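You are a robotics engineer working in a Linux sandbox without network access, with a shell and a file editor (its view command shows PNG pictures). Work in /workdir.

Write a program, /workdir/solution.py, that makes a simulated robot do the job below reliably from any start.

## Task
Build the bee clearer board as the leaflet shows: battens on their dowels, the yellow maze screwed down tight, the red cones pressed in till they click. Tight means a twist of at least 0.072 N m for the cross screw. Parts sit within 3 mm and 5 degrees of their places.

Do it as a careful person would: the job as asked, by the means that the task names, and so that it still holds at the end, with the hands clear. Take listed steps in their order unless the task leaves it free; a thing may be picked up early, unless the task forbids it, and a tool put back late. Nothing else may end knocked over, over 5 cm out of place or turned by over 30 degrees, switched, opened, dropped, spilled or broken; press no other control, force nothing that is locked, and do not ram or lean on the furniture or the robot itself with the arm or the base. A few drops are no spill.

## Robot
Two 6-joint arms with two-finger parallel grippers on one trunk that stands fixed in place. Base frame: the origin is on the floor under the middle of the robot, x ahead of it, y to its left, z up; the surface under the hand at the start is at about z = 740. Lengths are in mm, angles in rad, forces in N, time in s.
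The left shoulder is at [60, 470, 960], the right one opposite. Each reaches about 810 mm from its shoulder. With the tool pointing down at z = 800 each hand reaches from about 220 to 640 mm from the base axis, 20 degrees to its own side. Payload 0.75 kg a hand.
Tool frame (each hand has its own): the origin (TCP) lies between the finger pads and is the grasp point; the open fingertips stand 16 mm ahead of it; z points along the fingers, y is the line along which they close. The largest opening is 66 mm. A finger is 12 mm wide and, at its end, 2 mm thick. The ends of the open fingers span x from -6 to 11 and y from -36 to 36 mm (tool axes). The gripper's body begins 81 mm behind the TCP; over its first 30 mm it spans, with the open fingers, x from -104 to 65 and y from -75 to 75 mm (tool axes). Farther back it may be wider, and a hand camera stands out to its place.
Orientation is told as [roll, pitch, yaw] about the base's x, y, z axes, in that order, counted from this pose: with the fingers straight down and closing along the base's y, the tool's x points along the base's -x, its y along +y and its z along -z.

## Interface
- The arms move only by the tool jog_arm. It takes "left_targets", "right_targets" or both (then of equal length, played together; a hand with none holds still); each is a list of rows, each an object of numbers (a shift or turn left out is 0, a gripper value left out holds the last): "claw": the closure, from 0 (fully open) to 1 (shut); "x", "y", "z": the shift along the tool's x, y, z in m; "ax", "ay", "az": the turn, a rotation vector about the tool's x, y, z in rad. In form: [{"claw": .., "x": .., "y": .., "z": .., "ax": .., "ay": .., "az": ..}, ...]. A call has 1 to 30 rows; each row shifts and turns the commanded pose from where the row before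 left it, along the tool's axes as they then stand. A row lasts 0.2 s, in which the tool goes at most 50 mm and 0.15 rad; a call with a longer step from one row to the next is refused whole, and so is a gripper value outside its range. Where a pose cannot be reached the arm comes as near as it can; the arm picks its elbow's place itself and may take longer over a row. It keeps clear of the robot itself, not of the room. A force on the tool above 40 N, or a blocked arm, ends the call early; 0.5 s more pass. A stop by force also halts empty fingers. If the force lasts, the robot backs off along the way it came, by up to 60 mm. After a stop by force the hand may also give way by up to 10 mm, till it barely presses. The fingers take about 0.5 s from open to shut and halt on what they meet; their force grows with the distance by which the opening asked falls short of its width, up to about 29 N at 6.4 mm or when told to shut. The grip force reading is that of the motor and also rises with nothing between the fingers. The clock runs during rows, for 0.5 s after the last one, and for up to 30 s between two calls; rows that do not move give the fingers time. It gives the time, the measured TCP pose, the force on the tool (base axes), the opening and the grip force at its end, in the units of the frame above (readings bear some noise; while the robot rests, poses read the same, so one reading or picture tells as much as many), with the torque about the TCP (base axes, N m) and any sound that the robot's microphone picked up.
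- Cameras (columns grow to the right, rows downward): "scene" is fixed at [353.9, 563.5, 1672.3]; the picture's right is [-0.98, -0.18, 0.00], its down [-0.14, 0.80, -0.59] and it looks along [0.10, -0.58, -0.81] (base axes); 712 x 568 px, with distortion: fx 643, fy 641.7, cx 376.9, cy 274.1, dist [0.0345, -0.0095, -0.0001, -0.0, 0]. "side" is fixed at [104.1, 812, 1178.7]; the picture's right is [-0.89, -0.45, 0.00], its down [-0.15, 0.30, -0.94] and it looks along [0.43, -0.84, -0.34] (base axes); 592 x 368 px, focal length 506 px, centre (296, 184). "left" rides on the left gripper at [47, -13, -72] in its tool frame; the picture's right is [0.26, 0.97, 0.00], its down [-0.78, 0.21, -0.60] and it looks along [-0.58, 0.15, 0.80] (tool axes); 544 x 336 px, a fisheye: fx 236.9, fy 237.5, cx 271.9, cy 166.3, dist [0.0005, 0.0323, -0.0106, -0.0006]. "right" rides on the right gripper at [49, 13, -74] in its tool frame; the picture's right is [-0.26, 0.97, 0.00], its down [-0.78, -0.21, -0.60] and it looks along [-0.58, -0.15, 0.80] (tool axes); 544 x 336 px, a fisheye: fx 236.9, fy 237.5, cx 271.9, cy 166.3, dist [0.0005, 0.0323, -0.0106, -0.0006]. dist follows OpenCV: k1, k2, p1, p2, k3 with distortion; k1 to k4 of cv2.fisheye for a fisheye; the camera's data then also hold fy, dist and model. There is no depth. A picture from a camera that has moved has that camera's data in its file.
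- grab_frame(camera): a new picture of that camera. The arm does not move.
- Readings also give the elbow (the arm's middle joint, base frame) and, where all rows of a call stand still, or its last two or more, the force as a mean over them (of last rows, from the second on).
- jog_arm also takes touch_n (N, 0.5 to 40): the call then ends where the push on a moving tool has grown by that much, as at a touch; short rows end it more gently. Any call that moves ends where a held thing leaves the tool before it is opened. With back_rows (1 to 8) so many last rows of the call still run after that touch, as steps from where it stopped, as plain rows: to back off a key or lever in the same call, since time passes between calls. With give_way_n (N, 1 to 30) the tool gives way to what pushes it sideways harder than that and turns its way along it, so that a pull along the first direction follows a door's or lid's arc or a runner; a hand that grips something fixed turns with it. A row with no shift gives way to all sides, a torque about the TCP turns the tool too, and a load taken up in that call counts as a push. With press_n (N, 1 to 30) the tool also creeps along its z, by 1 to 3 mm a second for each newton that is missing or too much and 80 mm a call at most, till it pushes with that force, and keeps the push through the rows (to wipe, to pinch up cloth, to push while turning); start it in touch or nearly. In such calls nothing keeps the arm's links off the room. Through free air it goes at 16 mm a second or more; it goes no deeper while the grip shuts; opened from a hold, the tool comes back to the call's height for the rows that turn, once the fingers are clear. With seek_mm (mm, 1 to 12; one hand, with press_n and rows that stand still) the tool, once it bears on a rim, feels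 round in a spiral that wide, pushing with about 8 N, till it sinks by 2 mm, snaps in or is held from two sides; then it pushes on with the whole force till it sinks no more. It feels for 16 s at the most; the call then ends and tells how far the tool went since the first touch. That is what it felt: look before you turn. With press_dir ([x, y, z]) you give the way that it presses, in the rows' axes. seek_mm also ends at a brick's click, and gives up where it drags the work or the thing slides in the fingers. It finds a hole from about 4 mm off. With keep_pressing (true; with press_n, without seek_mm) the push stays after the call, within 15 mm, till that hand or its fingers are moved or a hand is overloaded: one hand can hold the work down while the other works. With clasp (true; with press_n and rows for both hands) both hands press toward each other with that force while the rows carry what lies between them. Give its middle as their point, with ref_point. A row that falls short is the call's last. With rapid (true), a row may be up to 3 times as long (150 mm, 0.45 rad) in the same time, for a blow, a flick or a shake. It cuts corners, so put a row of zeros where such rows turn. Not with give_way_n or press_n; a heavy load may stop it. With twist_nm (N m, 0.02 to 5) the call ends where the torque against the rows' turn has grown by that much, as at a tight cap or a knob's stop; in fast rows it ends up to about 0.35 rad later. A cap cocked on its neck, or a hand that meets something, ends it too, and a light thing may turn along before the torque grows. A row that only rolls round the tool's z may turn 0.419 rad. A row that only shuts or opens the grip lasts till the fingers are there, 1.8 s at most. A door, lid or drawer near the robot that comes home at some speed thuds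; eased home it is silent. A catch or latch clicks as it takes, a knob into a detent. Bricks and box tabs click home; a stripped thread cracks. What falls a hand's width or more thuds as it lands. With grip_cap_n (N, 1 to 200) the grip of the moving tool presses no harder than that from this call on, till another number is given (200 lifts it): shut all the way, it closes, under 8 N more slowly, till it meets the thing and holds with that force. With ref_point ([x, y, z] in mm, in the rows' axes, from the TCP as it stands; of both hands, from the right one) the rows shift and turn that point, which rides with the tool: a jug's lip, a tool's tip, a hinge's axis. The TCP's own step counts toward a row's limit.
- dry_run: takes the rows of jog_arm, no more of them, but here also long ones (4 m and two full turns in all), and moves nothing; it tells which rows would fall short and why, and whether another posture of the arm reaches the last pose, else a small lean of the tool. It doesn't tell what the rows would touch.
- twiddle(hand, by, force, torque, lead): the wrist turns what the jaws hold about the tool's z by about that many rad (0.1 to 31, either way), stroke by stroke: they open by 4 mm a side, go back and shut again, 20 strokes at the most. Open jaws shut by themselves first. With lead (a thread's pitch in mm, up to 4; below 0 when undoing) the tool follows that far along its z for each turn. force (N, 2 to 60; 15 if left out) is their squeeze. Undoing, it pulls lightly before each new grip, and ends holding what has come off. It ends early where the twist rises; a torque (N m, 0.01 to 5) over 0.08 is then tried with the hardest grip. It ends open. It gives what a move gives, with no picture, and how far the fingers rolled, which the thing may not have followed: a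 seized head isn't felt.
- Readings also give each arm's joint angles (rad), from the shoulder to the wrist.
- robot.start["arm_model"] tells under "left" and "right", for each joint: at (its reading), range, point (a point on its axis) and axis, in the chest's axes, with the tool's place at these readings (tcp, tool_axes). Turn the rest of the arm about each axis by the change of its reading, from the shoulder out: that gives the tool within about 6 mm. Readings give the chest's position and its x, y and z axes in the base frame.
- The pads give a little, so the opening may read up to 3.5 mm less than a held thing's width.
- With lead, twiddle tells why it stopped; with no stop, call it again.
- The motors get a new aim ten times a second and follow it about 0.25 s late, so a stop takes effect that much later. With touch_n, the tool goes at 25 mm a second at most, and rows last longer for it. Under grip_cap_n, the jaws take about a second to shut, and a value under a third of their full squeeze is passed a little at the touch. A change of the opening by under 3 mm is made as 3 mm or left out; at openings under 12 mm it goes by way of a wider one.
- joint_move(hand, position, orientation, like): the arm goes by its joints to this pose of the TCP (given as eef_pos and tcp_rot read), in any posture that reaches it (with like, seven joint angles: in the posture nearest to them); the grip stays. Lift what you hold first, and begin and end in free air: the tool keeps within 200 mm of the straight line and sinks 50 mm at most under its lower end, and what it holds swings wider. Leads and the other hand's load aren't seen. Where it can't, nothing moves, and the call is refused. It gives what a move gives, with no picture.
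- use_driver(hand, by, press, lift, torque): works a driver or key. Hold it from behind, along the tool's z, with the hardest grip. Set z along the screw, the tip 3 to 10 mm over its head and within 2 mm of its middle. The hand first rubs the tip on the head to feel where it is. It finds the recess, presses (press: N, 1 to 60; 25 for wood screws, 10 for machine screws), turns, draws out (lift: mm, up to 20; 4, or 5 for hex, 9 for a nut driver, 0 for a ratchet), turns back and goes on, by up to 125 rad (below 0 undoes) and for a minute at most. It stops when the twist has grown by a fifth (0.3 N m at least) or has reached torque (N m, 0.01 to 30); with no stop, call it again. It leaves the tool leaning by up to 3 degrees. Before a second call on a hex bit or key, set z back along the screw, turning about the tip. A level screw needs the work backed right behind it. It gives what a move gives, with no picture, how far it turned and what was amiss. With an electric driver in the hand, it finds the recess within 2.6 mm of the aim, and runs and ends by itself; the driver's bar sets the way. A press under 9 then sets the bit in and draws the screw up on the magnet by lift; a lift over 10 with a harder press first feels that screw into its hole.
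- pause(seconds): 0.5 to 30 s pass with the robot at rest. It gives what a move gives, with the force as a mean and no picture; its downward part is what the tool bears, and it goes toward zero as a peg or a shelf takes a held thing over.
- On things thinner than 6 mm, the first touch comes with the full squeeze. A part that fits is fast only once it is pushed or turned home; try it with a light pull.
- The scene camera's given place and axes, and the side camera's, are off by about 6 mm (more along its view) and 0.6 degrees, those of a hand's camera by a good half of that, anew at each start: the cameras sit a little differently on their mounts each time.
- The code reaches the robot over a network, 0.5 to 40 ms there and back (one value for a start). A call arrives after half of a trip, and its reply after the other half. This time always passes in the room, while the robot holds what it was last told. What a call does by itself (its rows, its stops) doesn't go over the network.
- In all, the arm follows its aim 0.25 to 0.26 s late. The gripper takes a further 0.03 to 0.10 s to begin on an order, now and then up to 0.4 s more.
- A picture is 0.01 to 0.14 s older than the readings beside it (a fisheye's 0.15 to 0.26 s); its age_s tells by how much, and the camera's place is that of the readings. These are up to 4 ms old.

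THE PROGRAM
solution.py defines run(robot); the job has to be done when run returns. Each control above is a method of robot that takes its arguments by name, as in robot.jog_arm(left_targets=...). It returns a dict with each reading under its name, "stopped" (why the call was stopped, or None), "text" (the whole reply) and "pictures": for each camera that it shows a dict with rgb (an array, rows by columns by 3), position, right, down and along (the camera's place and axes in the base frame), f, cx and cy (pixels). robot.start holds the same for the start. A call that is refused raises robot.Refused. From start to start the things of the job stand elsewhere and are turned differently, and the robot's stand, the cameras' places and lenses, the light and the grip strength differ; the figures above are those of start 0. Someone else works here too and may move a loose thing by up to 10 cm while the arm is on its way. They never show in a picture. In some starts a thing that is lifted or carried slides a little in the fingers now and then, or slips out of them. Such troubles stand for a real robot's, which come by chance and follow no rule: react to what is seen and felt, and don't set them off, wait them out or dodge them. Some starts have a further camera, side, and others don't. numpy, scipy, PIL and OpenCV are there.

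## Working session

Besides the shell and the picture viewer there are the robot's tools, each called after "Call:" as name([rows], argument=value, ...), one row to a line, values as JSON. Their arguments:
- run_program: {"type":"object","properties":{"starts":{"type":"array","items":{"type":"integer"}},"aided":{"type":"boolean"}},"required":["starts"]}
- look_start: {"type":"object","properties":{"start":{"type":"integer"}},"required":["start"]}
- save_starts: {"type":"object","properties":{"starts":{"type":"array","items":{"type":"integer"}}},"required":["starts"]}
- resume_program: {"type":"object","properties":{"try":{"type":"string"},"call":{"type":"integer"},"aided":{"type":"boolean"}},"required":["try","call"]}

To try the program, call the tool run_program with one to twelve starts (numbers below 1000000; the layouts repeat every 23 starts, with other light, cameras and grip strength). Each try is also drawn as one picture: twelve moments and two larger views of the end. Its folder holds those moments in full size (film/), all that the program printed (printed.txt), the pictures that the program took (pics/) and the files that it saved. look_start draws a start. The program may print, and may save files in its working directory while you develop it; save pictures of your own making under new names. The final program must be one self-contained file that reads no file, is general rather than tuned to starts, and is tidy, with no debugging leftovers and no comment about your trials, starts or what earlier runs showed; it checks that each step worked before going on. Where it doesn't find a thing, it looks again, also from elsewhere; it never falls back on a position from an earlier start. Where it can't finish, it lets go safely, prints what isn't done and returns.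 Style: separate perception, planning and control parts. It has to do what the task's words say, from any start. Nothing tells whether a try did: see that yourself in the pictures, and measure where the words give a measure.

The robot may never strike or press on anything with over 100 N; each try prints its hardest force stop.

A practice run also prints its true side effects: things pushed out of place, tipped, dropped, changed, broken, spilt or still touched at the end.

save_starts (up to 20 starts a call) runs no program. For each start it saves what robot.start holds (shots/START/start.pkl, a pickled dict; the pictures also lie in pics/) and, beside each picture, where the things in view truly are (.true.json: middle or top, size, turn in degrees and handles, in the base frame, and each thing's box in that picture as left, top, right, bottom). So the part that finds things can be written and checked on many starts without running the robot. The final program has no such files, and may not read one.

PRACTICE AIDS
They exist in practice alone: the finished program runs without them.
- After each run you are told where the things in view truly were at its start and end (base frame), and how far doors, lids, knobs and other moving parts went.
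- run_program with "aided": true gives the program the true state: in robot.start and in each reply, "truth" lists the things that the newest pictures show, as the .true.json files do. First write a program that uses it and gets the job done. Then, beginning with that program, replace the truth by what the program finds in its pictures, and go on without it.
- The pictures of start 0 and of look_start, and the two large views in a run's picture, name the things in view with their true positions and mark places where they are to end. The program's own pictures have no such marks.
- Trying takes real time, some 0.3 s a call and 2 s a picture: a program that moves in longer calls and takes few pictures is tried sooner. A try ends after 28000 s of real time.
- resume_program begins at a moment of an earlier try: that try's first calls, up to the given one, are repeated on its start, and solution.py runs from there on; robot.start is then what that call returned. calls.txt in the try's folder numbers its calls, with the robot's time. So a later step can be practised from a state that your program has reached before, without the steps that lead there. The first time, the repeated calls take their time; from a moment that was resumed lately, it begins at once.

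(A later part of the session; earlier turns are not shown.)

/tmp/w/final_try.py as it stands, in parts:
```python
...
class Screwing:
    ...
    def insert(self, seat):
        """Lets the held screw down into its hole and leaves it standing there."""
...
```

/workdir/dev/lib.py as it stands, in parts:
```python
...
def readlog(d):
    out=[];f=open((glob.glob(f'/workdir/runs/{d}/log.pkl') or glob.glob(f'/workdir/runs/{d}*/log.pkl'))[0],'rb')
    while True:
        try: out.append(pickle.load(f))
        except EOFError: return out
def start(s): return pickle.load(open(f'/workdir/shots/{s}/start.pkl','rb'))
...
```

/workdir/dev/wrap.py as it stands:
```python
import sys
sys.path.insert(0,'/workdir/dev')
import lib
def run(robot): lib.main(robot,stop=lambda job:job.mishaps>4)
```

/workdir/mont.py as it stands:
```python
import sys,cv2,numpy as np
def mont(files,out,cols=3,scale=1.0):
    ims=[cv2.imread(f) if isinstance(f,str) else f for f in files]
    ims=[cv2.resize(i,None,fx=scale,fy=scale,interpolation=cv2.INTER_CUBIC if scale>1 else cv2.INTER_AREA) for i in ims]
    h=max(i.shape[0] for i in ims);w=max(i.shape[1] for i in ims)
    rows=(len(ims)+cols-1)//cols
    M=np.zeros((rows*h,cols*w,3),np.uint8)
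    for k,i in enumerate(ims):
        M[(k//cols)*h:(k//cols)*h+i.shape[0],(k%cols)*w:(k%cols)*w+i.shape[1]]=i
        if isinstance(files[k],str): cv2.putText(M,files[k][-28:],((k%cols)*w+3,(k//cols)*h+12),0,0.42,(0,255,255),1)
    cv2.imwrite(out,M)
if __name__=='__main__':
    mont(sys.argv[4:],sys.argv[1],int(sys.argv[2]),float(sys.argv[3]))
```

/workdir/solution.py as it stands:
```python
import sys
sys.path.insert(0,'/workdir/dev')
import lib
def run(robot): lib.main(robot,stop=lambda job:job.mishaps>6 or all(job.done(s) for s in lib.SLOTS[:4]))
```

```bash
cd /workdir && cat src/40_find.py
```

```text
# ======================================================================================
# Perception: finding things on the table
# ======================================================================================

class Chart:
    """The table from above, pieced together from views; the closest view counts most."""

    LOW, HIGH = np.array([170.0, -760.0]), np.array([900.0, 640.0])
    BACK = 600.0                            # only behind this do leaflets stand

    def __init__(self, views, cell=3.0):
        self.views, self.cell = views, cell
        self.xs, self.ys = (np.arange(low, high, cell) for low, high in zip(self.LOW, self.HIGH))
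        self.points = np.stack(np.meshgrid(self.xs, self.ys, [TABLE + Board.THICK], indexing="ij"), -1)[:, :, 0]
        self.colours, sharpness = [], []
        for view in views:
            sight = self.points - view.eye
            seen = ndimage.minimum_filter(view.sees(self.points), 3)
            sharpness.append(seen * -sight[..., 2] * 300 ** 2 / norm(sight) ** 3)
            self.colours.append(view.sample(view.project(self.points)))
        self.sharpness = np.array(sharpness, np.float32)
        self.seen = self.sharpness.max(0) > 0.06

    def blend(self, feature, favour=4.0):
        """A feature of each view's colours, averaged with favour for the sharper views."""
        weights = self.sharpness ** favour
        total = sum(weight * feature(colours) for weight, colours in zip(weights, self.colours))
        return total / (weights.sum(0) + 0.03 ** favour)

    def _rise(self, tone, axis):
        def rise(colours):
            slopes = np.gradient(cv2.GaussianBlur(colours @ np.float32(tone), (0, 0), 0.7))
            return slopes[axis] / (np.hypot(*slopes) + 9)
        return cv2.GaussianBlur(self.blend(rise), (0, 0), 0.8)

    def outline_scores(self, shape):
        """For each cell, how well the shape's outline matches round it at best, and at which yaw."""
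        edges = shape.edges(5000 * EZ)
        half = int(norm(edges[:, 0, :2]).max() / self.cell) + 2
        rises = [np.pad(self._rise(edges[0, 3], axis), half) for axis in (0, 1)]
        edges = edges[::1 + len(edges) // 60]
        pulls = -unit(edges[:, 2]) / len(edges)
        (rows, columns), yaws = self.seen.shape, np.arange(0, np.pi, min(2.2 / half, 0.1))
        scores = np.zeros((len(yaws), rows, columns), np.float32)
        for score, yaw in zip(scores, yaws):
            cells = np.rint(edges[:, 0] @ rot_z(yaw).T / self.cell).astype(int) + half
            for (row, column, _), pull in zip(cells, pulls @ rot_z(yaw).T):
                for rise, weight in zip(rises, pull):
                    cv2.scaleAdd(rise[row:row + rows, column:column + columns], weight, score, score)
        return scores.max(0), yaws[scores.argmax(0)]

    def redness(self):
        feature = self.blend(lambda c: c @ np.float32([1, -2, 1]) / (c.sum(-1) + 30))
        return cv2.GaussianBlur(np.clip(feature, 0, 0.5), (0, 0), 7 / self.cell)

    def peaks(self, scores, least, count):
        """The cells of the highest peaks."""
        top = (scores == ndimage.maximum_filter(scores, int(20 / self.cell) | 1)) & (scores > least)
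        return [tuple(cell) for cell in np.argwhere(top)[np.argsort(-scores[top])[:count]]]

    def unlike_table(self):
        """The share of the views in which each cell is not the bare table, the bluest large thing in a view."""
        x, y = self.points[..., 0], self.points[..., 1]
        middle, shares = (x > 350) & (x < 700) & (np.abs(y) < 550), []
        for colours, sharpness in zip(self.colours, self.sharpness):
            red, green, blue = np.moveaxis(cv2.GaussianBlur(colours, (0, 0), 0.7), -1, 0) + 8
            blueness, light = np.log(blue / red), np.log(green)
            table = middle & (sharpness > 0.06) & (blueness > -0.28) & (red < 235)
            blueness -= np.percentile(blueness[table], 70) if table.any() else 0.1
            around = cv2.medianBlur(np.uint8(40 * light), int(100 / self.cell) | 1) / 40
            white = (green > 190) & (blueness < -0.06) & (x > self.BACK)
            shares.append((blueness < -0.15) | (blueness > 0.3) | (light < around - 0.55) | white)
        return (self.sharpness * shares).sum(0) / (self.sharpness.sum(0) + 0.03)


def resting_height(point, board):
    """The height of what is under a point: the board or the table."""
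    on_board = np.all(np.abs(apply(inverse(board.frame), point)[:2]) < Board.HALF)
    return TABLE + Board.THICK * on_board


def fit_in_views(views, shape, starts, prior, others):
    """Fits a shape in the views that show it best, one after the other. Gives its support and pose."""
    def shown(view):
        return np.linalg.det(EdgeSearch(view, shape, starts[0], others).hold() + 0.1 * np.eye(2))

    def latest(chain):
        return max(chain[::-1], key=lambda fit: fit.good(0.6, 8))

    first, *more = sorted(views, key=shown, reverse=True)[:3]
    best = (0.0, None)
    fits = [fit_shape(first, shape, start, prior, others) for start in starts]
    for fit in sorted(fits, key=lambda fit: -fit.support * fit.found)[:3]:
        chain = [fit]
        for view in more:
            known = latest(chain)
            chain.append(fit_shape(view, shape, known.frame, known.covariance + prior / 10, others))
        found = sum(fit.found for fit in chain)
        support = found / (1 + sum(fit.found / fit.support for fit in chain if fit.found))
        if found > 10 and max(fit.weakest for fit in chain) > 0.5 and support > best[0]:
            best = (support, latest(chain).frame)
    return best


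def find_board(view, shape, doubt, last):
    """The board's pose from a view whose camera is known only within doubt, or None."""
    chart = Chart([view], 5.0)
    scores, yaws = chart.outline_scores(BOARD)
    guesses = [(pose(chart.points[cell], rot_z(yaws[cell])), spread(6, 1, 0.002, 0.03))
               for cell in chart.peaks(scores, 0.1, 4)]
    for start, prior in guesses + [(last, spread(40, 1, 0.002, 0.12))] * (last is not None):
        lever = carried(view.eye, start[:3, 3])
        fit = best_fit(view, shape, [start] * 4, prior + lever @ doubt @ lever.T)
        note("find board", view, fit, start)  # DEV
        if fit.good(0.55, 60) and fit.weakest > 0.35:
            sight = fit.frame[:3, 3] - view.eye
            middle = view.eye + sight * (TABLE + Board.THICK - view.eye[2]) / sight[2]
            return pose(middle, rot_z(yaw_of(fit.frame) % np.pi))
    return None


def find_parts(chart, shape, count, room, board, last_places):
    """The poses of up to so many things of a shape that the room does not know of yet.

    Round the places where such things were last, a fainter outline is worth a closer look.
    """
    if shape is CONE:
        scores, least, prior = chart.redness(), 0.15, spread(6, 0.7, 0.03, 0.25)
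    else:
        (scores, yaws), least = chart.outline_scores(shape), 0.35
        prior = spread(3, 0.7, 0.003, 3 / shape.blocks[..., 0].max())
    known = [thing for thing in room.things if thing is not board and not isinstance(thing.shape, Lump)]
    scores *= room.on_table(chart.points, -20)
    scores[sum(norm(chart.points[..., :2] - place[:2]) < 25 for place in last_places) > 0] *= 1.6
    scores[scores > least] *= room.distances(chart.points[scores > least] + 4 * EZ, known) > 5
    found = []
    for cell in chart.peaks(scores, least, 4 * count + 12):
        point = chart.points[cell] * (1, 1, 0)
        point[2] = resting_height(point, board)
        others = known + [Part(shape, frame) for frame in found]
        if len(found) == count or room.distances(point[None] + 5 * EZ, others)[0] < 3:
            continue
        if shape is CONE:
            starts = [lying_cone(point - 6 * rot_z(heading)[:, 0], heading) for heading in circle(12)]
            starts.append(pose(point + Cone.COLLAR * EZ))
        else:
            starts = [pose(point, rot_z(yaws[cell]))]
        support, frame = fit_in_views(chart.views, shape, starts, prior, others + [board])
        if support < 0.8 and point[2] > TABLE:
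            askew = fit_in_views(chart.views, shape, starts, prior + spread(0, 5, 0.05, 0), others + [board])
            if askew[0] > support and askew[1][2, 3] > point[2] - 2:
                support, frame = askew
        note("find", shape.name, float(scores[cell]), point[:2], float(support))  # DEV
        if support > 0.66:
            found.append(squared_up(shape, frame))
    return found


def find_table_edges(chart):
    """The x of the table's front edge and the y of its right edge; the arms' base plates are grey like it."""
    plates = (chart.points[..., 0] < 262) & (np.abs(chart.points[..., 1]) > 330)
    table = (chart.unlike_table < 0.5) & chart.seen & ~plates
    front = chart.xs[np.argmax(table.sum(1) > 220 / chart.cell)]
    right = chart.ys[np.argmax(table.sum(0) > 200 / chart.cell)]
    return front, right


def easel_behind(chart, blob):
    """A slope that rises behind a blob's front edge, the only part of a tall thing that the chart shows in place."""
    columns = np.flatnonzero(blob.any(0))
    fronts = chart.points[blob.argmax(0)[columns], columns] * (1, 1, 0)
    lines = [pose(point, rot_z(yaw)) for point in fronts[::4] for yaw in deg(np.arange(-20, 21))]
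    line = max(lines, key=lambda line: np.sum(np.abs(apply(inverse(line), fronts)[:, 0]) < 6))
    local = apply(inverse(line), fronts)
    along = local[np.abs(local[:, 0]) < 12, 1]
    steps = [((x - 3, along.min() - 5, 0), (200, along.max() + 5, 2 * x + 45)) for x in range(0, 121, 20)]
    return Part(Lump(*steps), raised(line, TABLE))


def shaft_of(chart, room, handle):
    """A box round the thin shaft that may stick out of a small thing, in a list."""
    def thinness(colours):
        light = np.log(colours[..., 1] + 8)
        return np.abs(light - cv2.medianBlur(light, 5))

    frames = [pose(handle.frame[:3, 3], rot_z(heading)) for heading in circle(60)]
    points = np.concatenate([apply(frame, [(x, 0, 5) for x in range(28, 66, 2)]) for frame in frames])
    thin = ndimage.map_coordinates(chart.blend(thinness, 2.0), ((points[:, :2] - chart.LOW) / chart.cell).T, order=1)
    scores = np.sqrt(thin * (room.distances(points, room.things) > 7)).reshape(len(frames), -1).mean(1)
    return [Part(Lump(((20, -5, 0), (76, 5, 20))), frames[scores.argmax()])] if scores.max() > 0.3 else []


def find_lumps(chart, room):
    """Boxes round whatever else stands on the table; the large ones at the back count as easels."""
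    strange = (chart.unlike_table > 0.7) & room.on_table(chart.points, 12)
    fitted = [thing for thing in room.things if thing.seat is not None]
    for things, margin in ((room.things, 9), (fitted, 22)):
        strange[strange] = room.distances(chart.points[strange], things) > margin
    labels, count = ndimage.label(ndimage.binary_opening(ndimage.binary_closing(strange), iterations=2))
    light, redness, lumps = chart.blend(lambda c: np.log(c[..., 1] + 8)), chart.redness(), []
    for label in range(1, count + 1):
        blob = labels == label
        points = chart.points[blob][:, :2]
        middle, sizes, angle = cv2.minAreaRect(np.float32(points))
        half = np.array(sizes) / 2 + chart.cell
        dark = light[blob].mean() < np.median(light[ndimage.binary_dilation(blob, iterations=10)]) - 0.08
        if middle[0] > Chart.BACK + 80 and half.max() > 60:
            lumps.append(easel_behind(chart, blob))
        elif half.min() > 45 or (dark and redness[blob].mean() < 0.1):
            lumps.append(Part(Lump(((*-half, 0), (*half, 36))), flat_pose(*middle, TABLE, deg(angle))))
            if half.max() < 36:
                lumps += shaft_of(chart, room, lumps[-1])
    return lumps
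```

Call:
save_starts(starts=[161,162,163,164,165,166,167,168,169,170,171,172,173,174,175,176,177,178,179,180])

```text
shots/161: start.pkl, pics/000_scene.true.json, pics/000_right.true.json, pics/000_left.true.json, pics/000_side.true.json
shots/162: start.pkl, pics/000_scene.true.json, pics/000_right.true.json, pics/000_left.true.json, pics/000_side.true.json
shots/163: start.pkl, pics/000_scene.true.json, pics/000_right.true.json, pics/000_left.true.json, pics/000_side.true.json
shots/164: start.pkl, pics/000_scene.true.json, pics/000_right.true.json, pics/000_left.true.json, pics/000_side.true.json
shots/165: start.pkl, pics/000_scene.true.json, pics/000_right.true.json, pics/000_left.true.json, pics/000_side.true.json
shots/166: start.pkl, pics/000_scene.true.json, pics/000_right.true.json, pics/000_left.true.json, pics/000_side.true.json
shots/167: start.pkl, pics/000_scene.true.json, pics/000_right.true.json, pics/000_left.true.json, pics/000_side.true.json
shots/168: start.pkl, pics/000_scene.true.json, pics/000_right.true.json, pics/000_left.true.json, pics/000_side.true.json
shots/169: start.pkl, pics/000_scene.true.json, pics/000_right.true.json, pics/000_left.true.json, pics/000_side.true.json
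shots/170: start.pkl, pics/000_scene.true.json, pics/000_right.true.json, pics/000_left.true.json, pics/000_side.true.json
shots/171: start.pkl, pics/000_scene.true.json, pics/000_right.true.json, pics/000_left.true.json, pics/000_side.true.json
shots/172: start.pkl, pics/000_scene.true.json, pics/000_right.true.json, pics/000_left.true.json, pics/000_side.true.json
shots/173: start.pkl, pics/000_scene.true.json, pics/000_right.true.json, pics/000_left.true.json, pics/000_side.true.json
shots/174: start.pkl, pics/000_scene.true.json, pics/000_right.true.json, pics/000_left.true.json, pics/000_side.true.json
shots/175: start.pkl, pics/000_scene.true.json, pics/000_right.true.json, pics/000_left.true.json, pics/000_side.true.json
shots/176: start.pkl, pics/000_scene.true.json, pics/000_right.true.json, pics/000_left.true.json, pics/000_side.true.json
shots/177: start.pkl, pics/000_scene.true.json, pics/000_right.true.json, pics/000_left.true.json, pics/000_side.true.json
shots/178: start.pkl, pics/000_scene.true.json, pics/000_right.true.json, pics/000_left.true.json, pics/000_side.true.json
shots/179: start.pkl, pics/000_scene.true.json, pics/000_right.true.json, pics/000_left.true.json, pics/000_side.true.json
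shots/180: start.pkl, pics/000_scene.true.json, pics/000_right.true.json, pics/000_left.true.json, pics/000_side.true.json
```

Call:
save_starts(starts=[181,182,183,184,185,186,187,188,189,190,191,192,193,194,195,196,197,198,199,200])

```text
shots/181: start.pkl, pics/000_scene.true.json, pics/000_right.true.json, pics/000_left.true.json, pics/000_side.true.json
shots/182: start.pkl, pics/000_scene.true.json, pics/000_right.true.json, pics/000_left.true.json, pics/000_side.true.json
shots/183: start.pkl, pics/000_scene.true.json, pics/000_right.true.json, pics/000_left.true.json, pics/000_side.true.json
shots/184: start.pkl, pics/000_scene.true.json, pics/000_right.true.json, pics/000_left.true.json, pics/000_side.true.json
shots/185: start.pkl, pics/000_scene.true.json, pics/000_right.true.json, pics/000_left.true.json, pics/000_side.true.json
shots/186: start.pkl, pics/000_scene.true.json, pics/000_right.true.json, pics/000_left.true.json, pics/000_side.true.json
shots/187: start.pkl, pics/000_scene.true.json, pics/000_right.true.json, pics/000_left.true.json, pics/000_side.true.json
shots/188: start.pkl, pics/000_scene.true.json, pics/000_right.true.json, pics/000_left.true.json, pics/000_side.true.json
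shots/189: start.pkl, pics/000_scene.true.json, pics/000_right.true.json, pics/000_left.true.json, pics/000_side.true.json
shots/190: start.pkl, pics/000_scene.true.json, pics/000_right.true.json, pics/000_left.true.json, pics/000_side.true.json
shots/191: start.pkl, pics/000_scene.true.json, pics/000_right.true.json, pics/000_left.true.json, pics/000_side.true.json
shots/192: start.pkl, pics/000_scene.true.json, pics/000_right.true.json, pics/000_left.true.json, pics/000_side.true.json
shots/193: start.pkl, pics/000_scene.true.json, pics/000_right.true.json, pics/000_left.true.json, pics/000_side.true.json
shots/194: start.pkl, pics/000_scene.true.json, pics/000_right.true.json, pics/000_left.true.json, pics/000_side.true.json
shots/195: start.pkl, pics/000_scene.true.json, pics/000_right.true.json, pics/000_left.true.json, pics/000_side.true.json
shots/196: start.pkl, pics/000_scene.true.json, pics/000_right.true.json, pics/000_left.true.json, pics/000_side.true.json
shots/197: start.pkl, pics/000_scene.true.json, pics/000_right.true.json, pics/000_left.true.json, pics/000_side.true.json
shots/198: start.pkl, pics/000_scene.true.json, pics/000_right.true.json, pics/000_left.true.json, pics/000_side.true.json
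shots/199: start.pkl, pics/000_scene.true.json, pics/000_right.true.json, pics/000_left.true.json, pics/000_side.true.json
shots/200: start.pkl, pics/000_scene.true.json, pics/000_right.true.json, pics/000_left.true.json, pics/000_side.true.json
```

Call:
save_starts(starts=[201,202,203,204,205,206,207,208,209,210,211,212,213,214,215,216,217,218,219,220])

```text
shots/201: start.pkl, pics/000_scene.true.json, pics/000_right.true.json, pics/000_left.true.json, pics/000_side.true.json
shots/202: start.pkl, pics/000_scene.true.json, pics/000_right.true.json, pics/000_left.true.json, pics/000_side.true.json
shots/203: start.pkl, pics/000_scene.true.json, pics/000_right.true.json, pics/000_left.true.json, pics/000_side.true.json
shots/204: start.pkl, pics/000_scene.true.json, pics/000_right.true.json, pics/000_left.true.json, pics/000_side.true.json
shots/205: start.pkl, pics/000_scene.true.json, pics/000_right.true.json, pics/000_left.true.json, pics/000_side.true.json
shots/206: start.pkl, pics/000_scene.true.json, pics/000_right.true.json, pics/000_left.true.json, pics/000_side.true.json
shots/207: start.pkl, pics/000_scene.true.json, pics/000_right.true.json, pics/000_left.true.json, pics/000_side.true.json
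shots/208: start.pkl, pics/000_scene.true.json, pics/000_right.true.json, pics/000_left.true.json, pics/000_side.true.json
shots/209: start.pkl, pics/000_scene.true.json, pics/000_right.true.json, pics/000_left.true.json, pics/000_side.true.json
shots/210: start.pkl, pics/000_scene.true.json, pics/000_right.true.json, pics/000_left.true.json, pics/000_side.true.json
shots/211: start.pkl, pics/000_scene.true.json, pics/000_right.true.json, pics/000_left.true.json, pics/000_side.true.json
shots/212: start.pkl, pics/000_scene.true.json, pics/000_right.true.json, pics/000_left.true.json, pics/000_side.true.json
shots/213: start.pkl, pics/000_scene.true.json, pics/000_right.true.json, pics/000_left.true.json, pics/000_side.true.json
shots/214: start.pkl, pics/000_scene.true.json, pics/000_right.true.json, pics/000_left.true.json, pics/000_side.true.json
shots/215: start.pkl, pics/000_scene.true.json, pics/000_right.true.json, pics/000_left.true.json, pics/000_side.true.json
shots/216: start.pkl, pics/000_scene.true.json, pics/000_right.true.json, pics/000_left.true.json, pics/000_side.true.json
shots/217: start.pkl, pics/000_scene.true.json, pics/000_right.true.json, pics/000_left.true.json, pics/000_side.true.json
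shots/218: start.pkl, pics/000_scene.true.json, pics/000_right.true.json, pics/000_left.true.json, pics/000_side.true.json
shots/219: start.pkl, pics/000_scene.true.json, pics/000_right.true.json, pics/000_left.true.json, pics/000_side.true.json
shots/220: start.pkl, pics/000_scene.true.json, pics/000_right.true.json, pics/000_left.true.json, pics/000_side.true.json
```

```bash
cd /workdir && df -h . | tail -1; du -sh runs shots; cat > dev/cs.py <<'E'
"""camera statistics of saved starts"""
import sys;sys.path.insert(0,'/workdir/dev')
from lib import *
rows={}
def stats(S):
    out=[]
    for cam in ('left','right'):
        im=S['pictures'][cam]['rgb'].astype(np.float32)[20:-20,80:-80]
        m=im.reshape(-1,3).mean(0);g=im[...,1]
        noise=np.median(np.abs(g-cv2.medianBlur(g,3)))*0+np.percentile(np.abs(cv2.Laplacian(g,cv2.CV_32F)),40)
        sl=np.hypot(*np.gradient(cv2.GaussianBlur(g,(0,0),0.5)));sl2=np.hypot(*np.gradient(cv2.GaussianBlur(g,(0,0),2)))
        top=sl2>np.percentile(sl2,97)
        out+= [np.log(m[2]/m[0]),np.log(m[1]**2/m[0]/m[2])/2,m[1],(g>250).mean(),noise,sl[top].mean()/sl2[top].mean()]
    return out
for s in list(range(40))+list(range(141,221)): rows[s]=stats(start(s))
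for s in (122,127,133,137): rows[s]=stats(readlog(f'067_start{s}')[0][2])
ids=np.array(list(rows));A=np.array(list(rows.values()));lay=ids%23
# remove the layout's mean for colour columns
B=A.copy()
for l in range(23): B[lay==l]-=A[lay==l].mean(0)
Z=B/B.std(0)
print('mean',A.mean(0));print('std',A.std(0));print('std within',B.std(0))
names=[c+n for c in 'LR' for n in ('blue','green','mean','clip','noise','sharp')]
for k,n in enumerate(names):
    o=np.argsort(Z[:,k]);print(n,[(int(ids[i]),round(A[i,k],2)) for i in o[:4]],[(int(ids[i]),round(A[i,k],2)) for i in o[-4:]])
for s in (122,127,133,137): print(s,Z[ids==s][0])
o=np.argsort(-(Z**2).sum(1));print([(int(ids[i]),int(lay[i])) for i in o[:30]])
E
python dev/cs.py
```

```text
/dev/vda        252G   13G   69G  16% /
9.2G	runs
514M	shots
mean [ -0.09   0.   142.08   0.09   2.83   1.73  -0.15   0.01 131.6    0.12   3.04   1.59]
std [ 0.06  0.01 11.81  0.08  0.9   0.11  0.06  0.01 12.65  0.09  0.87  0.08]
std within [ 0.05  0.01 10.94  0.07  0.8   0.09  0.05  0.01 10.51  0.08  0.81  0.06]
Lblue [(169, np.float64(-0.23)), (191, np.float64(-0.22)), (19, np.float64(-0.19)), (162, np.float64(-0.23))] [(173, np.float64(-0.01)), (145, np.float64(-0.01)), (161, np.float64(0.05)), (146, np.float64(0.04))]
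Lgreen [(169, np.float64(-0.02)), (144, np.float64(-0.02)), (197, np.float64(-0.02)), (162, np.float64(-0.02))] [(152, np.float64(0.03)), (151, np.float64(0.02)), (150, np.float64(0.02)), (161, np.float64(0.02))]
Lmean [(151, np.float64(125.69)), (12, np.float64(114.25)), (1, np.float64(123.06)), (184, np.float64(120.18))] [(148, np.float64(172.67)), (143, np.float64(166.1)), (173, np.float64(164.23)), (161, np.float64(171.62))]
Lclip [(147, np.float64(0.0)), (194, np.float64(0.06)), (151, np.float64(0.0)), (13, np.float64(0.0))] [(185, np.float64(0.22)), (161, np.float64(0.25)), (143, np.float64(0.25)), (174, np.float64(0.36))]
Lnoise [(158, np.float64(2.0)), (156, np.float64(2.0)), (122, np.float64(2.0)), (191, np.float64(2.0))] [(149, np.float64(5.0)), (195, np.float64(5.0)), (184, np.float64(5.0)), (167, np.float64(5.0))]
Lsharp [(184, np.float64(1.52)), (207, np.float64(1.53)), (171, np.float64(1.57)), (220, np.float64(1.53))] [(3, np.float64(1.85)), (191, np.float64(1.88)), (174, np.float64(1.89)), (23, np.float64(1.94))]
Rblue [(133, np.float64(-0.39)), (32, np.float64(-0.27)), (190, np.float64(-0.26)), (152, np.float64(-0.27))] [(149, np.float64(-0.06)), (213, np.float64(-0.02)), (156, np.float64(-0.06)), (176, np.float64(0.1))]
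Rgreen [(133, np.float64(-0.03)), (39, np.float64(-0.0)), (38, np.float64(-0.0)), (15, np.float64(-0.0))] [(190, np.float64(0.03)), (151, np.float64(0.03)), (200, np.float64(0.07)), (176, np.float64(0.07))]
Rmean [(192, np.float64(99.91)), (122, np.float64(97.35)), (220, np.float64(115.38)), (32, np.float64(112.08))] [(148, np.float64(150.94)), (202, np.float64(153.43)), (30, np.float64(147.12)), (183, np.float64(169.13))]
Rclip [(127, np.float64(0.02)), (194, np.float64(0.0)), (26, np.float64(0.0)), (180, np.float64(0.0))] [(172, np.float64(0.22)), (14, np.float64(0.23)), (178, np.float64(0.18)), (36, np.float64(0.24))]
Rnoise [(178, np.float64(2.0)), (29, np.float64(2.0)), (203, np.float64(2.0)), (19, np.float64(2.0))] [(133, np.float64(5.0)), (201, np.float64(5.0)), (180, np.float64(5.0)), (214, np.float64(5.0))]
Rsharp [(192, np.float64(1.48)), (36, np.float64(1.49)), (164, np.float64(1.45)), (204, np.float64(1.47))] [(197, np.float64(1.74)), (213, np.float64(1.69)), (163, np.float64(1.76)), (170, np.float64(1.71))]
122 [ 1.81 -0.57 -1.54 -0.88 -1.6  -0.63 -0.03 -0.14 -2.33 -0.91 -1.24  0.47]
127 [ 1.58  0.41  0.36 -0.28  1.07  1.2   1.54  0.08 -0.8  -1.94  0.18  0.36]
133 [-0.95 -1.15 -0.79 -1.16  1.99 -0.2  -3.38 -2.55 -1.97 -1.23  1.73  1.13]
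137 [-0.08 -0.27  0.62  0.2   0.25  0.29 -1.12  1.15 -1.8  -0.79 -1.24 -0.23]
[(133, 18), (161, 0), (176, 15), (192, 8), (174, 13), (151, 13), (169, 8), (213, 6), (184, 0), (200, 16), (143, 5), (190, 6), (146, 8), (149, 11), (122, 7), (39, 16), (173, 12), (197, 13), (162, 1), (191, 7), (167, 6), (220, 13), (13, 13), (194, 10), (180, 19), (32, 9), (204, 20), (195, 11), (170, 9), (211, 4)]
```

```bash
cd /workdir && sed -i 's/job.mishaps>4/job.mishaps>6/' dev/wrap.py && cp dev/wrap.py solution.py && cat solution.py
```

```text
import sys
sys.path.insert(0,'/workdir/dev')
import lib
def run(robot): lib.main(robot,stop=lambda job:job.mishaps>6)
```

Call:
run_program(starts=[133,161,176,192,174,169,213,200,143,149])

```text
start 133: the program ran to its end; ended at 1567 s after 938 calls; force stops 0; side effects: none; picture: runs/074_start133/film.png
truly, at the start (base frame, mm): clearer board middle [591.0, -100.0, 753.0], turned -90.0 degrees; long batten middle [393.0, -90.0, 749.0], turned -92.0 degrees; short batten middle [483.0, 221.0, 749.0], turned -179.0 degrees; long batten middle [446.0, -105.0, 749.0], turned -91.0 degrees; short batten middle [683.0, 296.0, 749.0], turned 18.0 degrees; escape maze middle [543.0, -427.0, 745.0], turned -6.0 degrees; escape cone middle [519.0, 359.0, 752.0], turned -133.0 degrees; escape cone middle [433.0, 312.0, 752.0], turned -42.0 degrees; escape cone middle [410.0, -408.0, 752.0], turned -151.0 degrees; escape cone middle [390.0, -480.0, 752.0], turned 88.0 degrees
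truly, at the end (base frame, mm): clearer board middle [440.0, -4.0, 753.0], turned -92.0 degrees; long batten middle [535.0, -7.0, 758.0], turned -92.0 degrees; short batten middle [448.0, 246.0, 758.0], turned 178.0 degrees; long batten middle [345.0, -1.0, 758.0], turned -92.0 degrees; short batten middle [432.0, -254.0, 758.0], turned 178.0 degrees; escape maze middle [440.0, -4.0, 754.0], turned 88.0 degrees; escape cone middle [407.0, 167.0, 769.0], turned 39.0 degrees; escape cone middle [483.0, 165.0, 769.0], turned -32.0 degrees; escape cone middle [473.0, -175.0, 769.0], turned 48.0 degrees; escape cone middle [397.0, -173.0, 769.0], turned 27.0 degrees; cross screw middle [438.0, -74.0, 753.0], turned -144.0 degrees; cross screw middle [442.0, 66.0, 753.0], turned -63.0 degrees; scrap tray middle [595.0, 500.0, 751.0], turned -90.0 degrees; stubby screwdriver middle [666.0, -513.0, 756.0], turned -5.0 degrees
Mishap: the short batten is not seen where it was.
The board is built.

start 161: the program ran to its end; ended at 1406 s after 839 calls; force stops 0; side effects: none; picture: runs/074_start161/film.png
truly, at the start (base frame, mm): clearer board middle [553.0, -136.0, 753.0], turned -91.0 degrees; long batten middle [347.0, -143.0, 749.0], turned -86.0 degrees; short batten middle [579.0, 189.0, 749.0], turned -12.0 degrees; long batten middle [403.0, -122.0, 749.0], turned -91.0 degrees; short batten middle [655.0, 297.0, 749.0], turned -173.0 degrees; escape maze middle [557.0, -447.0, 745.0], turned -1.0 degrees; escape cone middle [334.0, 197.0, 752.0], turned 156.0 degrees; escape cone middle [452.0, 293.0, 752.0], turned 133.0 degrees; escape cone middle [408.0, -451.0, 752.0], turned -42.0 degrees; escape cone middle [350.0,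 -531.0, 752.0], turned -74.0 degrees; cross screw middle [667.0, -458.0, 754.0], turned -90.0 degrees; cross screw middle [667.0, -502.0, 754.0], turned -90.0 degrees; stubby screwdriver middle [524.0, -548.0, 756.0], turned 31.0 degrees
truly, at the end (base frame, mm): clearer board middle [396.0, -107.0, 753.0], turned -90.0 degrees; long batten middle [491.0, -107.0, 758.0], turned -89.0 degrees; short batten middle [395.0, 143.0, 758.0], turned 0.0 degrees; long batten middle [302.0, -108.0, 758.0], turned -90.0 degrees; short batten middle [398.0, -357.0, 758.0], turned 1.0 degrees; escape maze middle [396.0, -107.0, 754.0], turned 91.0 degrees; escape cone middle [433.0, 63.0, 769.0], turned -164.0 degrees; escape cone middle [357.0, 63.0, 769.0], turned 90.0 degrees; escape cone middle [436.0, -277.0, 769.0], turned 60.0 degrees; escape cone middle [360.0, -277.0, 769.0], turned 61.0 degrees; cross screw middle [397.0, -177.0, 753.0], turned -53.0 degrees; cross screw middle [396.0, -37.0, 753.0], turned -129.0 degrees; wing nut middle [476.0, 635.0, 862.0], turned -30.0 degrees; scrap tray middle [545.0, 450.0, 751.0], turned -90.0 degrees; stubby screwdriver middle [524.0, -548.0, 756.0], turned 31.0 degrees; roof board middle [505.0, 685.0, 845.0], turned -30.0 degrees
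The board is built.

start 176: the program ran to its end; ended at 1586 s after 974 calls; force stops 0; side effects: none; picture: runs/074_start176/film.png
truly, at the start (base frame, mm): clearer board middle [634.0, -95.0, 753.0], turned -91.0 degrees; long batten middle [391.0, -50.0, 749.0], turned -94.0 degrees; short batten middle [645.0, 315.0, 749.0], turned 8.0 degrees; long batten middle [450.0, -85.0, 749.0], turned -90.0 degrees; short batten middle [625.0, 199.0, 749.0], turned 2.0 degrees; escape maze middle [507.0, -415.0, 745.0], turned -10.0 degrees; escape cone middle [421.0, 304.0, 752.0], turned 156.0 degrees; escape cone middle [398.0, 383.0, 752.0], turned -74.0 degrees; escape cone middle [378.0, -457.0, 752.0], turned 44.0 degrees; escape cone middle [488.0, -541.0, 752.0], turned -114.0 degrees; cross screw middle [717.0, -408.0, 754.0], turned -90.0 degrees; cross screw middle [717.0, -452.0, 754.0], turned -90.0 degrees; stubby screwdriver middle [584.0, -509.0, 756.0], turned 14.0 degrees
truly, at the end (base frame, mm): clearer board middle [447.0, -26.0, 753.0], turned -93.0 degrees; long batten middle [542.0, -31.0, 758.0], turned -93.0 degrees; short batten middle [433.0, -275.0, 758.0], turned 177.0 degrees; long batten middle [352.0, -20.0, 758.0], turned -93.0 degrees; short batten middle [461.0, 224.0, 758.0], turned -3.0 degrees; escape maze middle [447.0, -26.0, 754.0], turned 87.0 degrees; escape cone middle [418.0, 146.0, 769.0], turned 113.0 degrees; escape cone middle [494.0, 142.0, 769.0], turned 89.0 degrees; escape cone middle [476.0, -198.0, 769.0], turned 62.0 degrees; escape cone middle [400.0, -194.0, 769.0], turned -80.0 degrees; cross screw middle [443.0, -96.0, 753.0], turned 24.0 degrees; cross screw middle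 [451.0, 44.0, 753.0], turned -78.0 degrees; stubby screwdriver middle [584.0, -509.0, 756.0], turned 14.0 degrees; wing nut middle [526.0, 685.0, 862.0], turned -30.0 degrees; scrap tray middle [595.0, 500.0, 751.0], turned -90.0 degrees; roof board middle [555.0, 735.0, 845.0], turned -30.0 degrees
The board is built.

start 192: the program ran to its end; ended at 1572 s after 939 calls; force stops 0; side effects: none; picture: runs/074_start192/film.png
truly, at the start (base frame, mm): clearer board middle [602.0, -91.0, 753.0], turned -87.0 degrees; long batten middle [395.0, -59.0, 749.0], turned -92.0 degrees; short batten middle [639.0, 233.0, 749.0], turned -1.0 degrees; long batten middle [447.0, -34.0, 749.0], turned -90.0 degrees; short batten middle [607.0, 273.0, 749.0], turned 0.0 degrees; escape maze middle [561.0, -416.0, 745.0], turned -3.0 degrees; escape cone middle [574.0, 334.0, 752.0], turned 128.0 degrees; escape cone middle [463.0, 347.0, 752.0], turned 142.0 degrees; escape cone middle [518.0, -549.0, 752.0], turned 170.0 degrees; escape cone middle [407.0, -518.0, 752.0], turned -115.0 degrees; stubby screwdriver middle [580.0, -490.0, 756.0], turned 0.0 degrees
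truly, at the end (base frame, mm): clearer board middle [432.0, -19.0, 753.0], turned -91.0 degrees; long batten middle [527.0, -21.0, 758.0], turned -91.0 degrees; short batten middle [427.0, -269.0, 758.0], turned 179.0 degrees; long batten middle [337.0, -17.0, 758.0], turned -91.0 degrees; short batten middle [437.0, 231.0, 758.0], turned -1.0 degrees; escape maze middle [432.0, -19.0, 754.0], turned 89.0 degrees; escape cone middle [398.0, 152.0, 769.0], turned 65.0 degrees; escape cone middle [474.0, 150.0, 769.0], turned 112.0 degrees; escape cone middle [390.0, -188.0, 769.0], turned -68.0 degrees; escape cone middle [466.0, -190.0, 769.0], turned 55.0 degrees; cross screw middle [431.0, -89.0, 753.0], turned -154.0 degrees; stubby screwdriver middle [580.0, -490.0, 756.0], turned 0.0 degrees; wing nut middle [526.0, 685.0, 862.0], turned -30.0 degrees; scrap tray middle [595.0, 500.0, 751.0], turned -90.0 degrees; roof board middle [555.0, 735.0, 845.0], turned -30.0 degrees; nest board middle [555.0, 735.0, 829.0], turned -30.0 degrees
Mishap: the short batten is not seen where it was.
The board is built.

start 174: the program ran to its end; ended at 842 s after 486 calls; force stops 0; side effects: none; picture: runs/074_start174/film.png
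truly, at the start (base frame, mm): clearer board middle [575.0, -118.0, 753.0], turned -89.0 degrees; long batten middle [365.0, -18.0, 749.0], turned -90.0 degrees; short batten middle [553.0, 179.0, 749.0], turned -1.0 degrees; long batten middle [413.0, -89.0, 749.0], turned 89.0 degrees; short batten middle [526.0, 233.0, 749.0], turned 1.0 degrees; escape maze middle [557.0, -454.0, 745.0], turned -8.0 degrees; escape cone middle [684.0, 280.0, 752.0], turned -101.0 degrees; escape cone middle [431.0, 322.0, 752.0], turned 148.0 degrees; escape cone middle [367.0, -512.0, 752.0], turned -47.0 degrees; escape cone middle [400.0, -386.0, 752.0], turned -18.0 degrees
truly, at the end (base frame, mm): clearer board middle [402.0, -104.0, 753.0], turned -90.0 degrees; long batten middle [497.0, -104.0, 758.0], turned -90.0 degrees; short batten middle [402.0, -354.0, 758.0], turned 180.0 degrees; long batten middle [307.0, -104.0, 758.0], turned 90.0 degrees; short batten middle [403.0, 146.0, 758.0], turned 0.0 degrees; escape maze middle [402.0, -104.0, 754.0], turned 90.0 degrees; escape cone middle [684.0, 280.0, 752.0], turned -101.0 degrees; escape cone middle [431.0, 322.0, 752.0], turned 148.0 degrees; escape cone middle [367.0, -512.0, 752.0], turned -47.0 degrees; escape cone middle [384.0, -434.0, 752.0], turned -52.0 degrees; cross screw middle [402.0, -174.0, 758.0], turned -150.0 degrees; wing nut middle [476.0, 635.0, 862.0], turned -30.0 degrees; stubby screwdriver middle [495.0, -550.0, 756.0], turned 31.0 degrees; scrap tray middle [545.0, 450.0, 751.0], turned -90.0 degrees; roof board middle [505.0, 685.0, 845.0], turned -30.0 degrees; nest board middle [505.0, 685.0, 829.0], turned -30.0 degrees
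Mishap: stopped in row 4 (right hand): the held thing left the tool; the commanded pose is now the measured one.
Mishap: no screw is to be found.
Mishap: no screw is to be found.
Mishap: no screw is to be found.
Mishap: no screw is to be found.
Mishap: no screw is to be found.
Mishap: no screw is to be found.
stopped

start 169: the program ran to its end; ended at 1503 s after 905 calls; force stops 0; side effects: none; picture: runs/074_start169/film.png
truly, at the start (base frame, mm): clearer board middle [602.0, -91.0, 753.0], turned -87.0 degrees; long batten middle [395.0, -59.0, 749.0], turned -92.0 degrees; short batten middle [639.0, 233.0, 749.0], turned -1.0 degrees; long batten middle [447.0, -34.0, 749.0], turned -90.0 degrees; short batten middle [607.0, 273.0, 749.0], turned 0.0 degrees; escape maze middle [561.0, -416.0, 745.0], turned -3.0 degrees; escape cone middle [574.0, 334.0, 752.0], turned 128.0 degrees; escape cone middle [463.0, 347.0, 752.0], turned 142.0 degrees; escape cone middle [518.0, -549.0, 752.0], turned 170.0 degrees; escape cone middle [407.0, -518.0, 752.0], turned -115.0 degrees
truly, at the end (base frame, mm): clearer board middle [437.0, -21.0, 753.0], turned -92.0 degrees; long batten middle [532.0, -23.0, 758.0], turned -92.0 degrees; short batten middle [444.0, 229.0, 758.0], turned 178.0 degrees; long batten middle [342.0, -18.0, 758.0], turned -92.0 degrees; short batten middle [429.0, -271.0, 758.0], turned 178.0 degrees; escape maze middle [436.0, -21.0, 754.0], turned -92.0 degrees; escape cone middle [404.0, 150.0, 769.0], turned 63.0 degrees; escape cone middle [480.0, 148.0, 769.0], turned 83.0 degrees; escape cone middle [394.0, -190.0, 769.0], turned -94.0 degrees; escape cone middle [470.0, -192.0, 769.0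], turned 38.0 degrees; cross screw middle [435.0, -91.0, 753.0], turned -178.0 degrees; cross screw middle [439.0, 49.0, 753.0], turned 39.0 degrees; stubby screwdriver middle [580.0, -490.0, 756.0], turned 0.0 degrees; wing nut middle [526.0, 685.0, 862.0], turned -30.0 degrees; scrap tray middle [595.0, 500.0, 751.0], turned -90.0 degrees; roof board middle [555.0, 735.0, 845.0], turned -30.0 degrees
The board is built.

start 213: the program ran to its end; ended at 1410 s after 803 calls; force stops 0; side effects: none; picture: runs/074_start213/film.png
truly, at the start (base frame, mm): clearer board middle [543.0, -186.0, 753.0], turned -94.0 degrees; long batten middle [265.0, -266.0, 749.0], turned -90.0 degrees; short batten middle [551.0, 134.0, 749.0], turned 6.0 degrees; long batten middle [336.0, -134.0, 749.0], turned -87.0 degrees; short batten middle [478.0, 244.0, 749.0], turned 144.0 degrees; escape maze middle [449.0, -516.0, 745.0], turned 3.0 degrees; escape cone middle [301.0, 307.0, 752.0], turned 61.0 degrees; escape cone middle [317.0, 180.0, 752.0], turned -146.0 degrees; escape cone middle [325.0, -495.0, 752.0], turned -9.0 degrees; escape cone middle [286.0, -607.0, 752.0], turned -106.0 degrees; stubby screwdriver middle [471.0, -590.0, 756.0], turned -1.0 degrees
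truly, at the end (base frame, mm): clearer board middle [377.0, -132.0, 753.0], turned -91.0 degrees; long batten middle [472.0, -133.0, 758.0], turned -91.0 degrees; short batten middle [373.0, -382.0, 758.0], turned 179.0 degrees; long batten middle [282.0, -130.0, 758.0], turned -91.0 degrees; short batten middle [380.0, 119.0, 758.0], turned 179.0 degrees; escape maze middle [377.0, -132.0, 754.0], turned 89.0 degrees; escape cone middle [417.0, 38.0, 769.0], turned -152.0 degrees; escape cone middle [341.0, 39.0, 769.0], turned -50.0 degrees; escape cone middle [336.0, -301.0, 769.0], turned 54.0 degrees; escape cone middle [412.0, -302.0, 769.0], turned -118.0 degrees; cross screw middle [376.0, -202.0, 753.0], turned 12.0 degrees; cross screw middle [378.0, -62.0, 753.0], turned -143.0 degrees; wing nut middle [426.0, 585.0, 862.0], turned -30.0 degrees; scrap tray middle [495.0, 400.0, 751.0], turned -90.0 degrees; roof board middle [455.0, 635.0, 845.0], turned -30.0 degrees; stubby screwdriver middle [471.0, -590.0, 756.0], turned -1.0 degrees
The board is built.

start 200: the program ran to its end; ended at 1511 s after 856 calls; force stops 0; side effects: none; picture: runs/074_start200/film.png
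truly, at the start (base frame, mm): clearer board middle [539.0, -126.0, 753.0], turned -92.0 degrees; long batten middle [283.0, -146.0, 749.0], turned -91.0 degrees; short batten middle [545.0, 183.0, 749.0], turned 3.0 degrees; long batten middle [351.0, -59.0, 749.0], turned -91.0 degrees; short batten middle [526.0, 243.0, 749.0], turned -1.0 degrees; escape maze middle [749.0, -454.0, 745.0], turned -82.0 degrees; escape cone middle [544.0, 312.0, 752.0], turned -76.0 degrees; escape cone middle [319.0, 365.0, 752.0], turned 102.0 degrees; escape cone middle [521.0, -567.0, 752.0], turned -126.0 degrees; escape cone middle [295.0, -551.0, 752.0], turned -122.0 degrees; stubby screwdriver middle [477.0, -459.0, 756.0], turned -24.0 degrees; leaflet middle [796.0, -104.0, 873.0], turned -86.0 degrees
truly, at the end (base frame, mm): clearer board middle [396.0, -114.0, 753.0], turned -89.0 degrees; long batten middle [491.0, -113.0, 758.0], turned -89.0 degrees; short batten middle [394.0, 136.0, 758.0], turned 1.0 degrees; long batten middle [301.0, -115.0, 758.0], turned -89.0 degrees; short batten middle [399.0, -364.0, 758.0], turned -179.0 degrees; escape maze middle [396.0, -114.0, 754.0], turned -89.0 degrees; escape cone middle [433.0, 56.0, 769.0], turned -155.0 degrees; escape cone middle [357.0, 55.0, 769.0], turned -51.0 degrees; escape cone middle [360.0, -285.0, 769.0], turned 100.0 degrees; escape cone middle [436.0, -284.0, 769.0], turned -13.0 degrees; cross screw middle [397.0, -184.0, 753.0], turned 4.0 degrees; cross screw middle [395.0, -44.0, 753.0], turned -45.0 degrees; stubby screwdriver middle [477.0, -459.0, 756.0], turned -24.0 degrees; wing nut middle [426.0, 635.0, 862.0], turned -30.0 degrees; scrap tray middle [495.0, 450.0, 751.0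], turned -90.0 degrees; roof board middle [455.0, 685.0, 845.0], turned -30.0 degrees
The board is built.

start 143: the program ran to its end; ended at 1446 s after 890 calls; force stops 0; side effects: none; picture: runs/074_start143/film.png
truly, at the start (base frame, mm): clearer board middle [528.0, -142.0, 753.0], turned -91.0 degrees; long batten middle [282.0, -164.0, 749.0], turned -91.0 degrees; short batten middle [445.0, 167.0, 749.0], turned 176.0 degrees; long batten middle [348.0, -227.0, 749.0], turned -89.0 degrees; short batten middle [674.0, 257.0, 749.0], turned -4.0 degrees; escape maze middle [474.0, -459.0, 745.0], turned 0.0 degrees; escape cone middle [316.0, 293.0, 752.0], turned 67.0 degrees; escape cone middle [392.0, 286.0, 752.0], turned -160.0 degrees; escape cone middle [310.0, -535.0, 752.0], turned 147.0 degrees; escape cone middle [682.0, -419.0, 752.0], turned 94.0 degrees; stubby screwdriver middle [495.0, -558.0, 756.0], turned 6.0 degrees
truly, at the end (base frame, mm): clearer board middle [381.0, -131.0, 753.0], turned -90.0 degrees; long batten middle [476.0, -131.0, 758.0], turned -90.0 degrees; short batten middle [381.0, 119.0, 758.0], turned -180.0 degrees; long batten middle [286.0, -131.0, 758.0], turned -90.0 degrees; short batten middle [382.0, -381.0, 758.0], turned -180.0 degrees; escape maze middle [381.0, -131.0, 754.0], turned 91.0 degrees; escape cone middle [343.0, 39.0, 769.0], turned 98.0 degrees; escape cone middle [419.0, 39.0, 769.0], turned -174.0 degrees; escape cone middle [419.0, -301.0, 769.0], turned 14.0 degrees; escape cone middle [343.0, -301.0, 769.0], turned 141.0 degrees; cross screw middle [381.0, -201.0, 753.0], turned -148.0 degrees; cross screw middle [381.0, -61.0, 753.0], turned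 -28.0 degrees; wing nut middle [426.0, 635.0, 862.0], turned -30.0 degrees; scrap tray middle [495.0, 450.0, 751.0], turned -90.0 degrees; stubby screwdriver middle [495.0, -558.0, 756.0], turned 6.0 degrees; roof board middle [455.0, 685.0, 845.0], turned -30.0 degrees
The board is built.

start 149: the program ran to its end; ended at 1358 s after 796 calls; force stops 0; side effects: none; picture: runs/074_start149/film.png
truly, at the start (base frame, mm): clearer board middle [566.0, -145.0, 753.0], turned -92.0 degrees; long batten middle [358.0, -225.0, 749.0], turned 90.0 degrees; short batten middle [645.0, 249.0, 749.0], turned 178.0 degrees; long batten middle [405.0, -137.0, 749.0], turned -92.0 degrees; short batten middle [682.0, 161.0, 749.0], turned 9.0 degrees; escape maze middle [547.0, -484.0, 745.0], turned -3.0 degrees; escape cone middle [439.0, 253.0, 752.0], turned 139.0 degrees; escape cone middle [353.0, 365.0, 752.0], turned -152.0 degrees; escape cone middle [417.0, -445.0, 752.0], turned 14.0 degrees; escape cone middle [404.0, -532.0, 752.0], turned -48.0 degrees; stubby screwdriver middle [510.0, -570.0, 756.0], turned 3.0 degrees; leaflet middle [822.0, -202.0, 873.0], turned -93.0 degrees
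truly, at the end (base frame, mm): clearer board middle [387.0, -135.0, 753.0], turned -90.0 degrees; long batten middle [482.0, -135.0, 758.0], turned 90.0 degrees; short batten middle [387.0, 115.0, 758.0], turned 180.0 degrees; long batten middle [292.0, -135.0, 758.0], turned -90.0 degrees; short batten middle [387.0, -385.0, 758.0], turned 180.0 degrees; escape maze middle [387.0, -135.0, 754.0], turned 90.0 degrees; escape cone middle [425.0, 35.0, 769.0], turned -176.0 degrees; escape cone middle [349.0, 35.0, 769.0], turned 41.0 degrees; escape cone middle [424.0, -305.0, 769.0], turned -87.0 degrees; escape cone middle [348.0, -305.0, 769.0], turned -178.0 degrees; cross screw middle [387.0, -205.0, 753.0], turned -15.0 degrees; cross screw middle [387.0, -65.0, 753.0], turned 22.0 degrees; wing nut middle [476.0, 635.0, 862.0], turned -30.0 degrees; scrap tray middle [545.0, 450.0, 751.0], turned -90.0 degrees; stubby screwdriver middle [510.0, -570.0, 756.0], turned 3.0 degrees; roof board middle [505.0, 685.0, 845.0], turned -30.0 degrees
The board is built.
```

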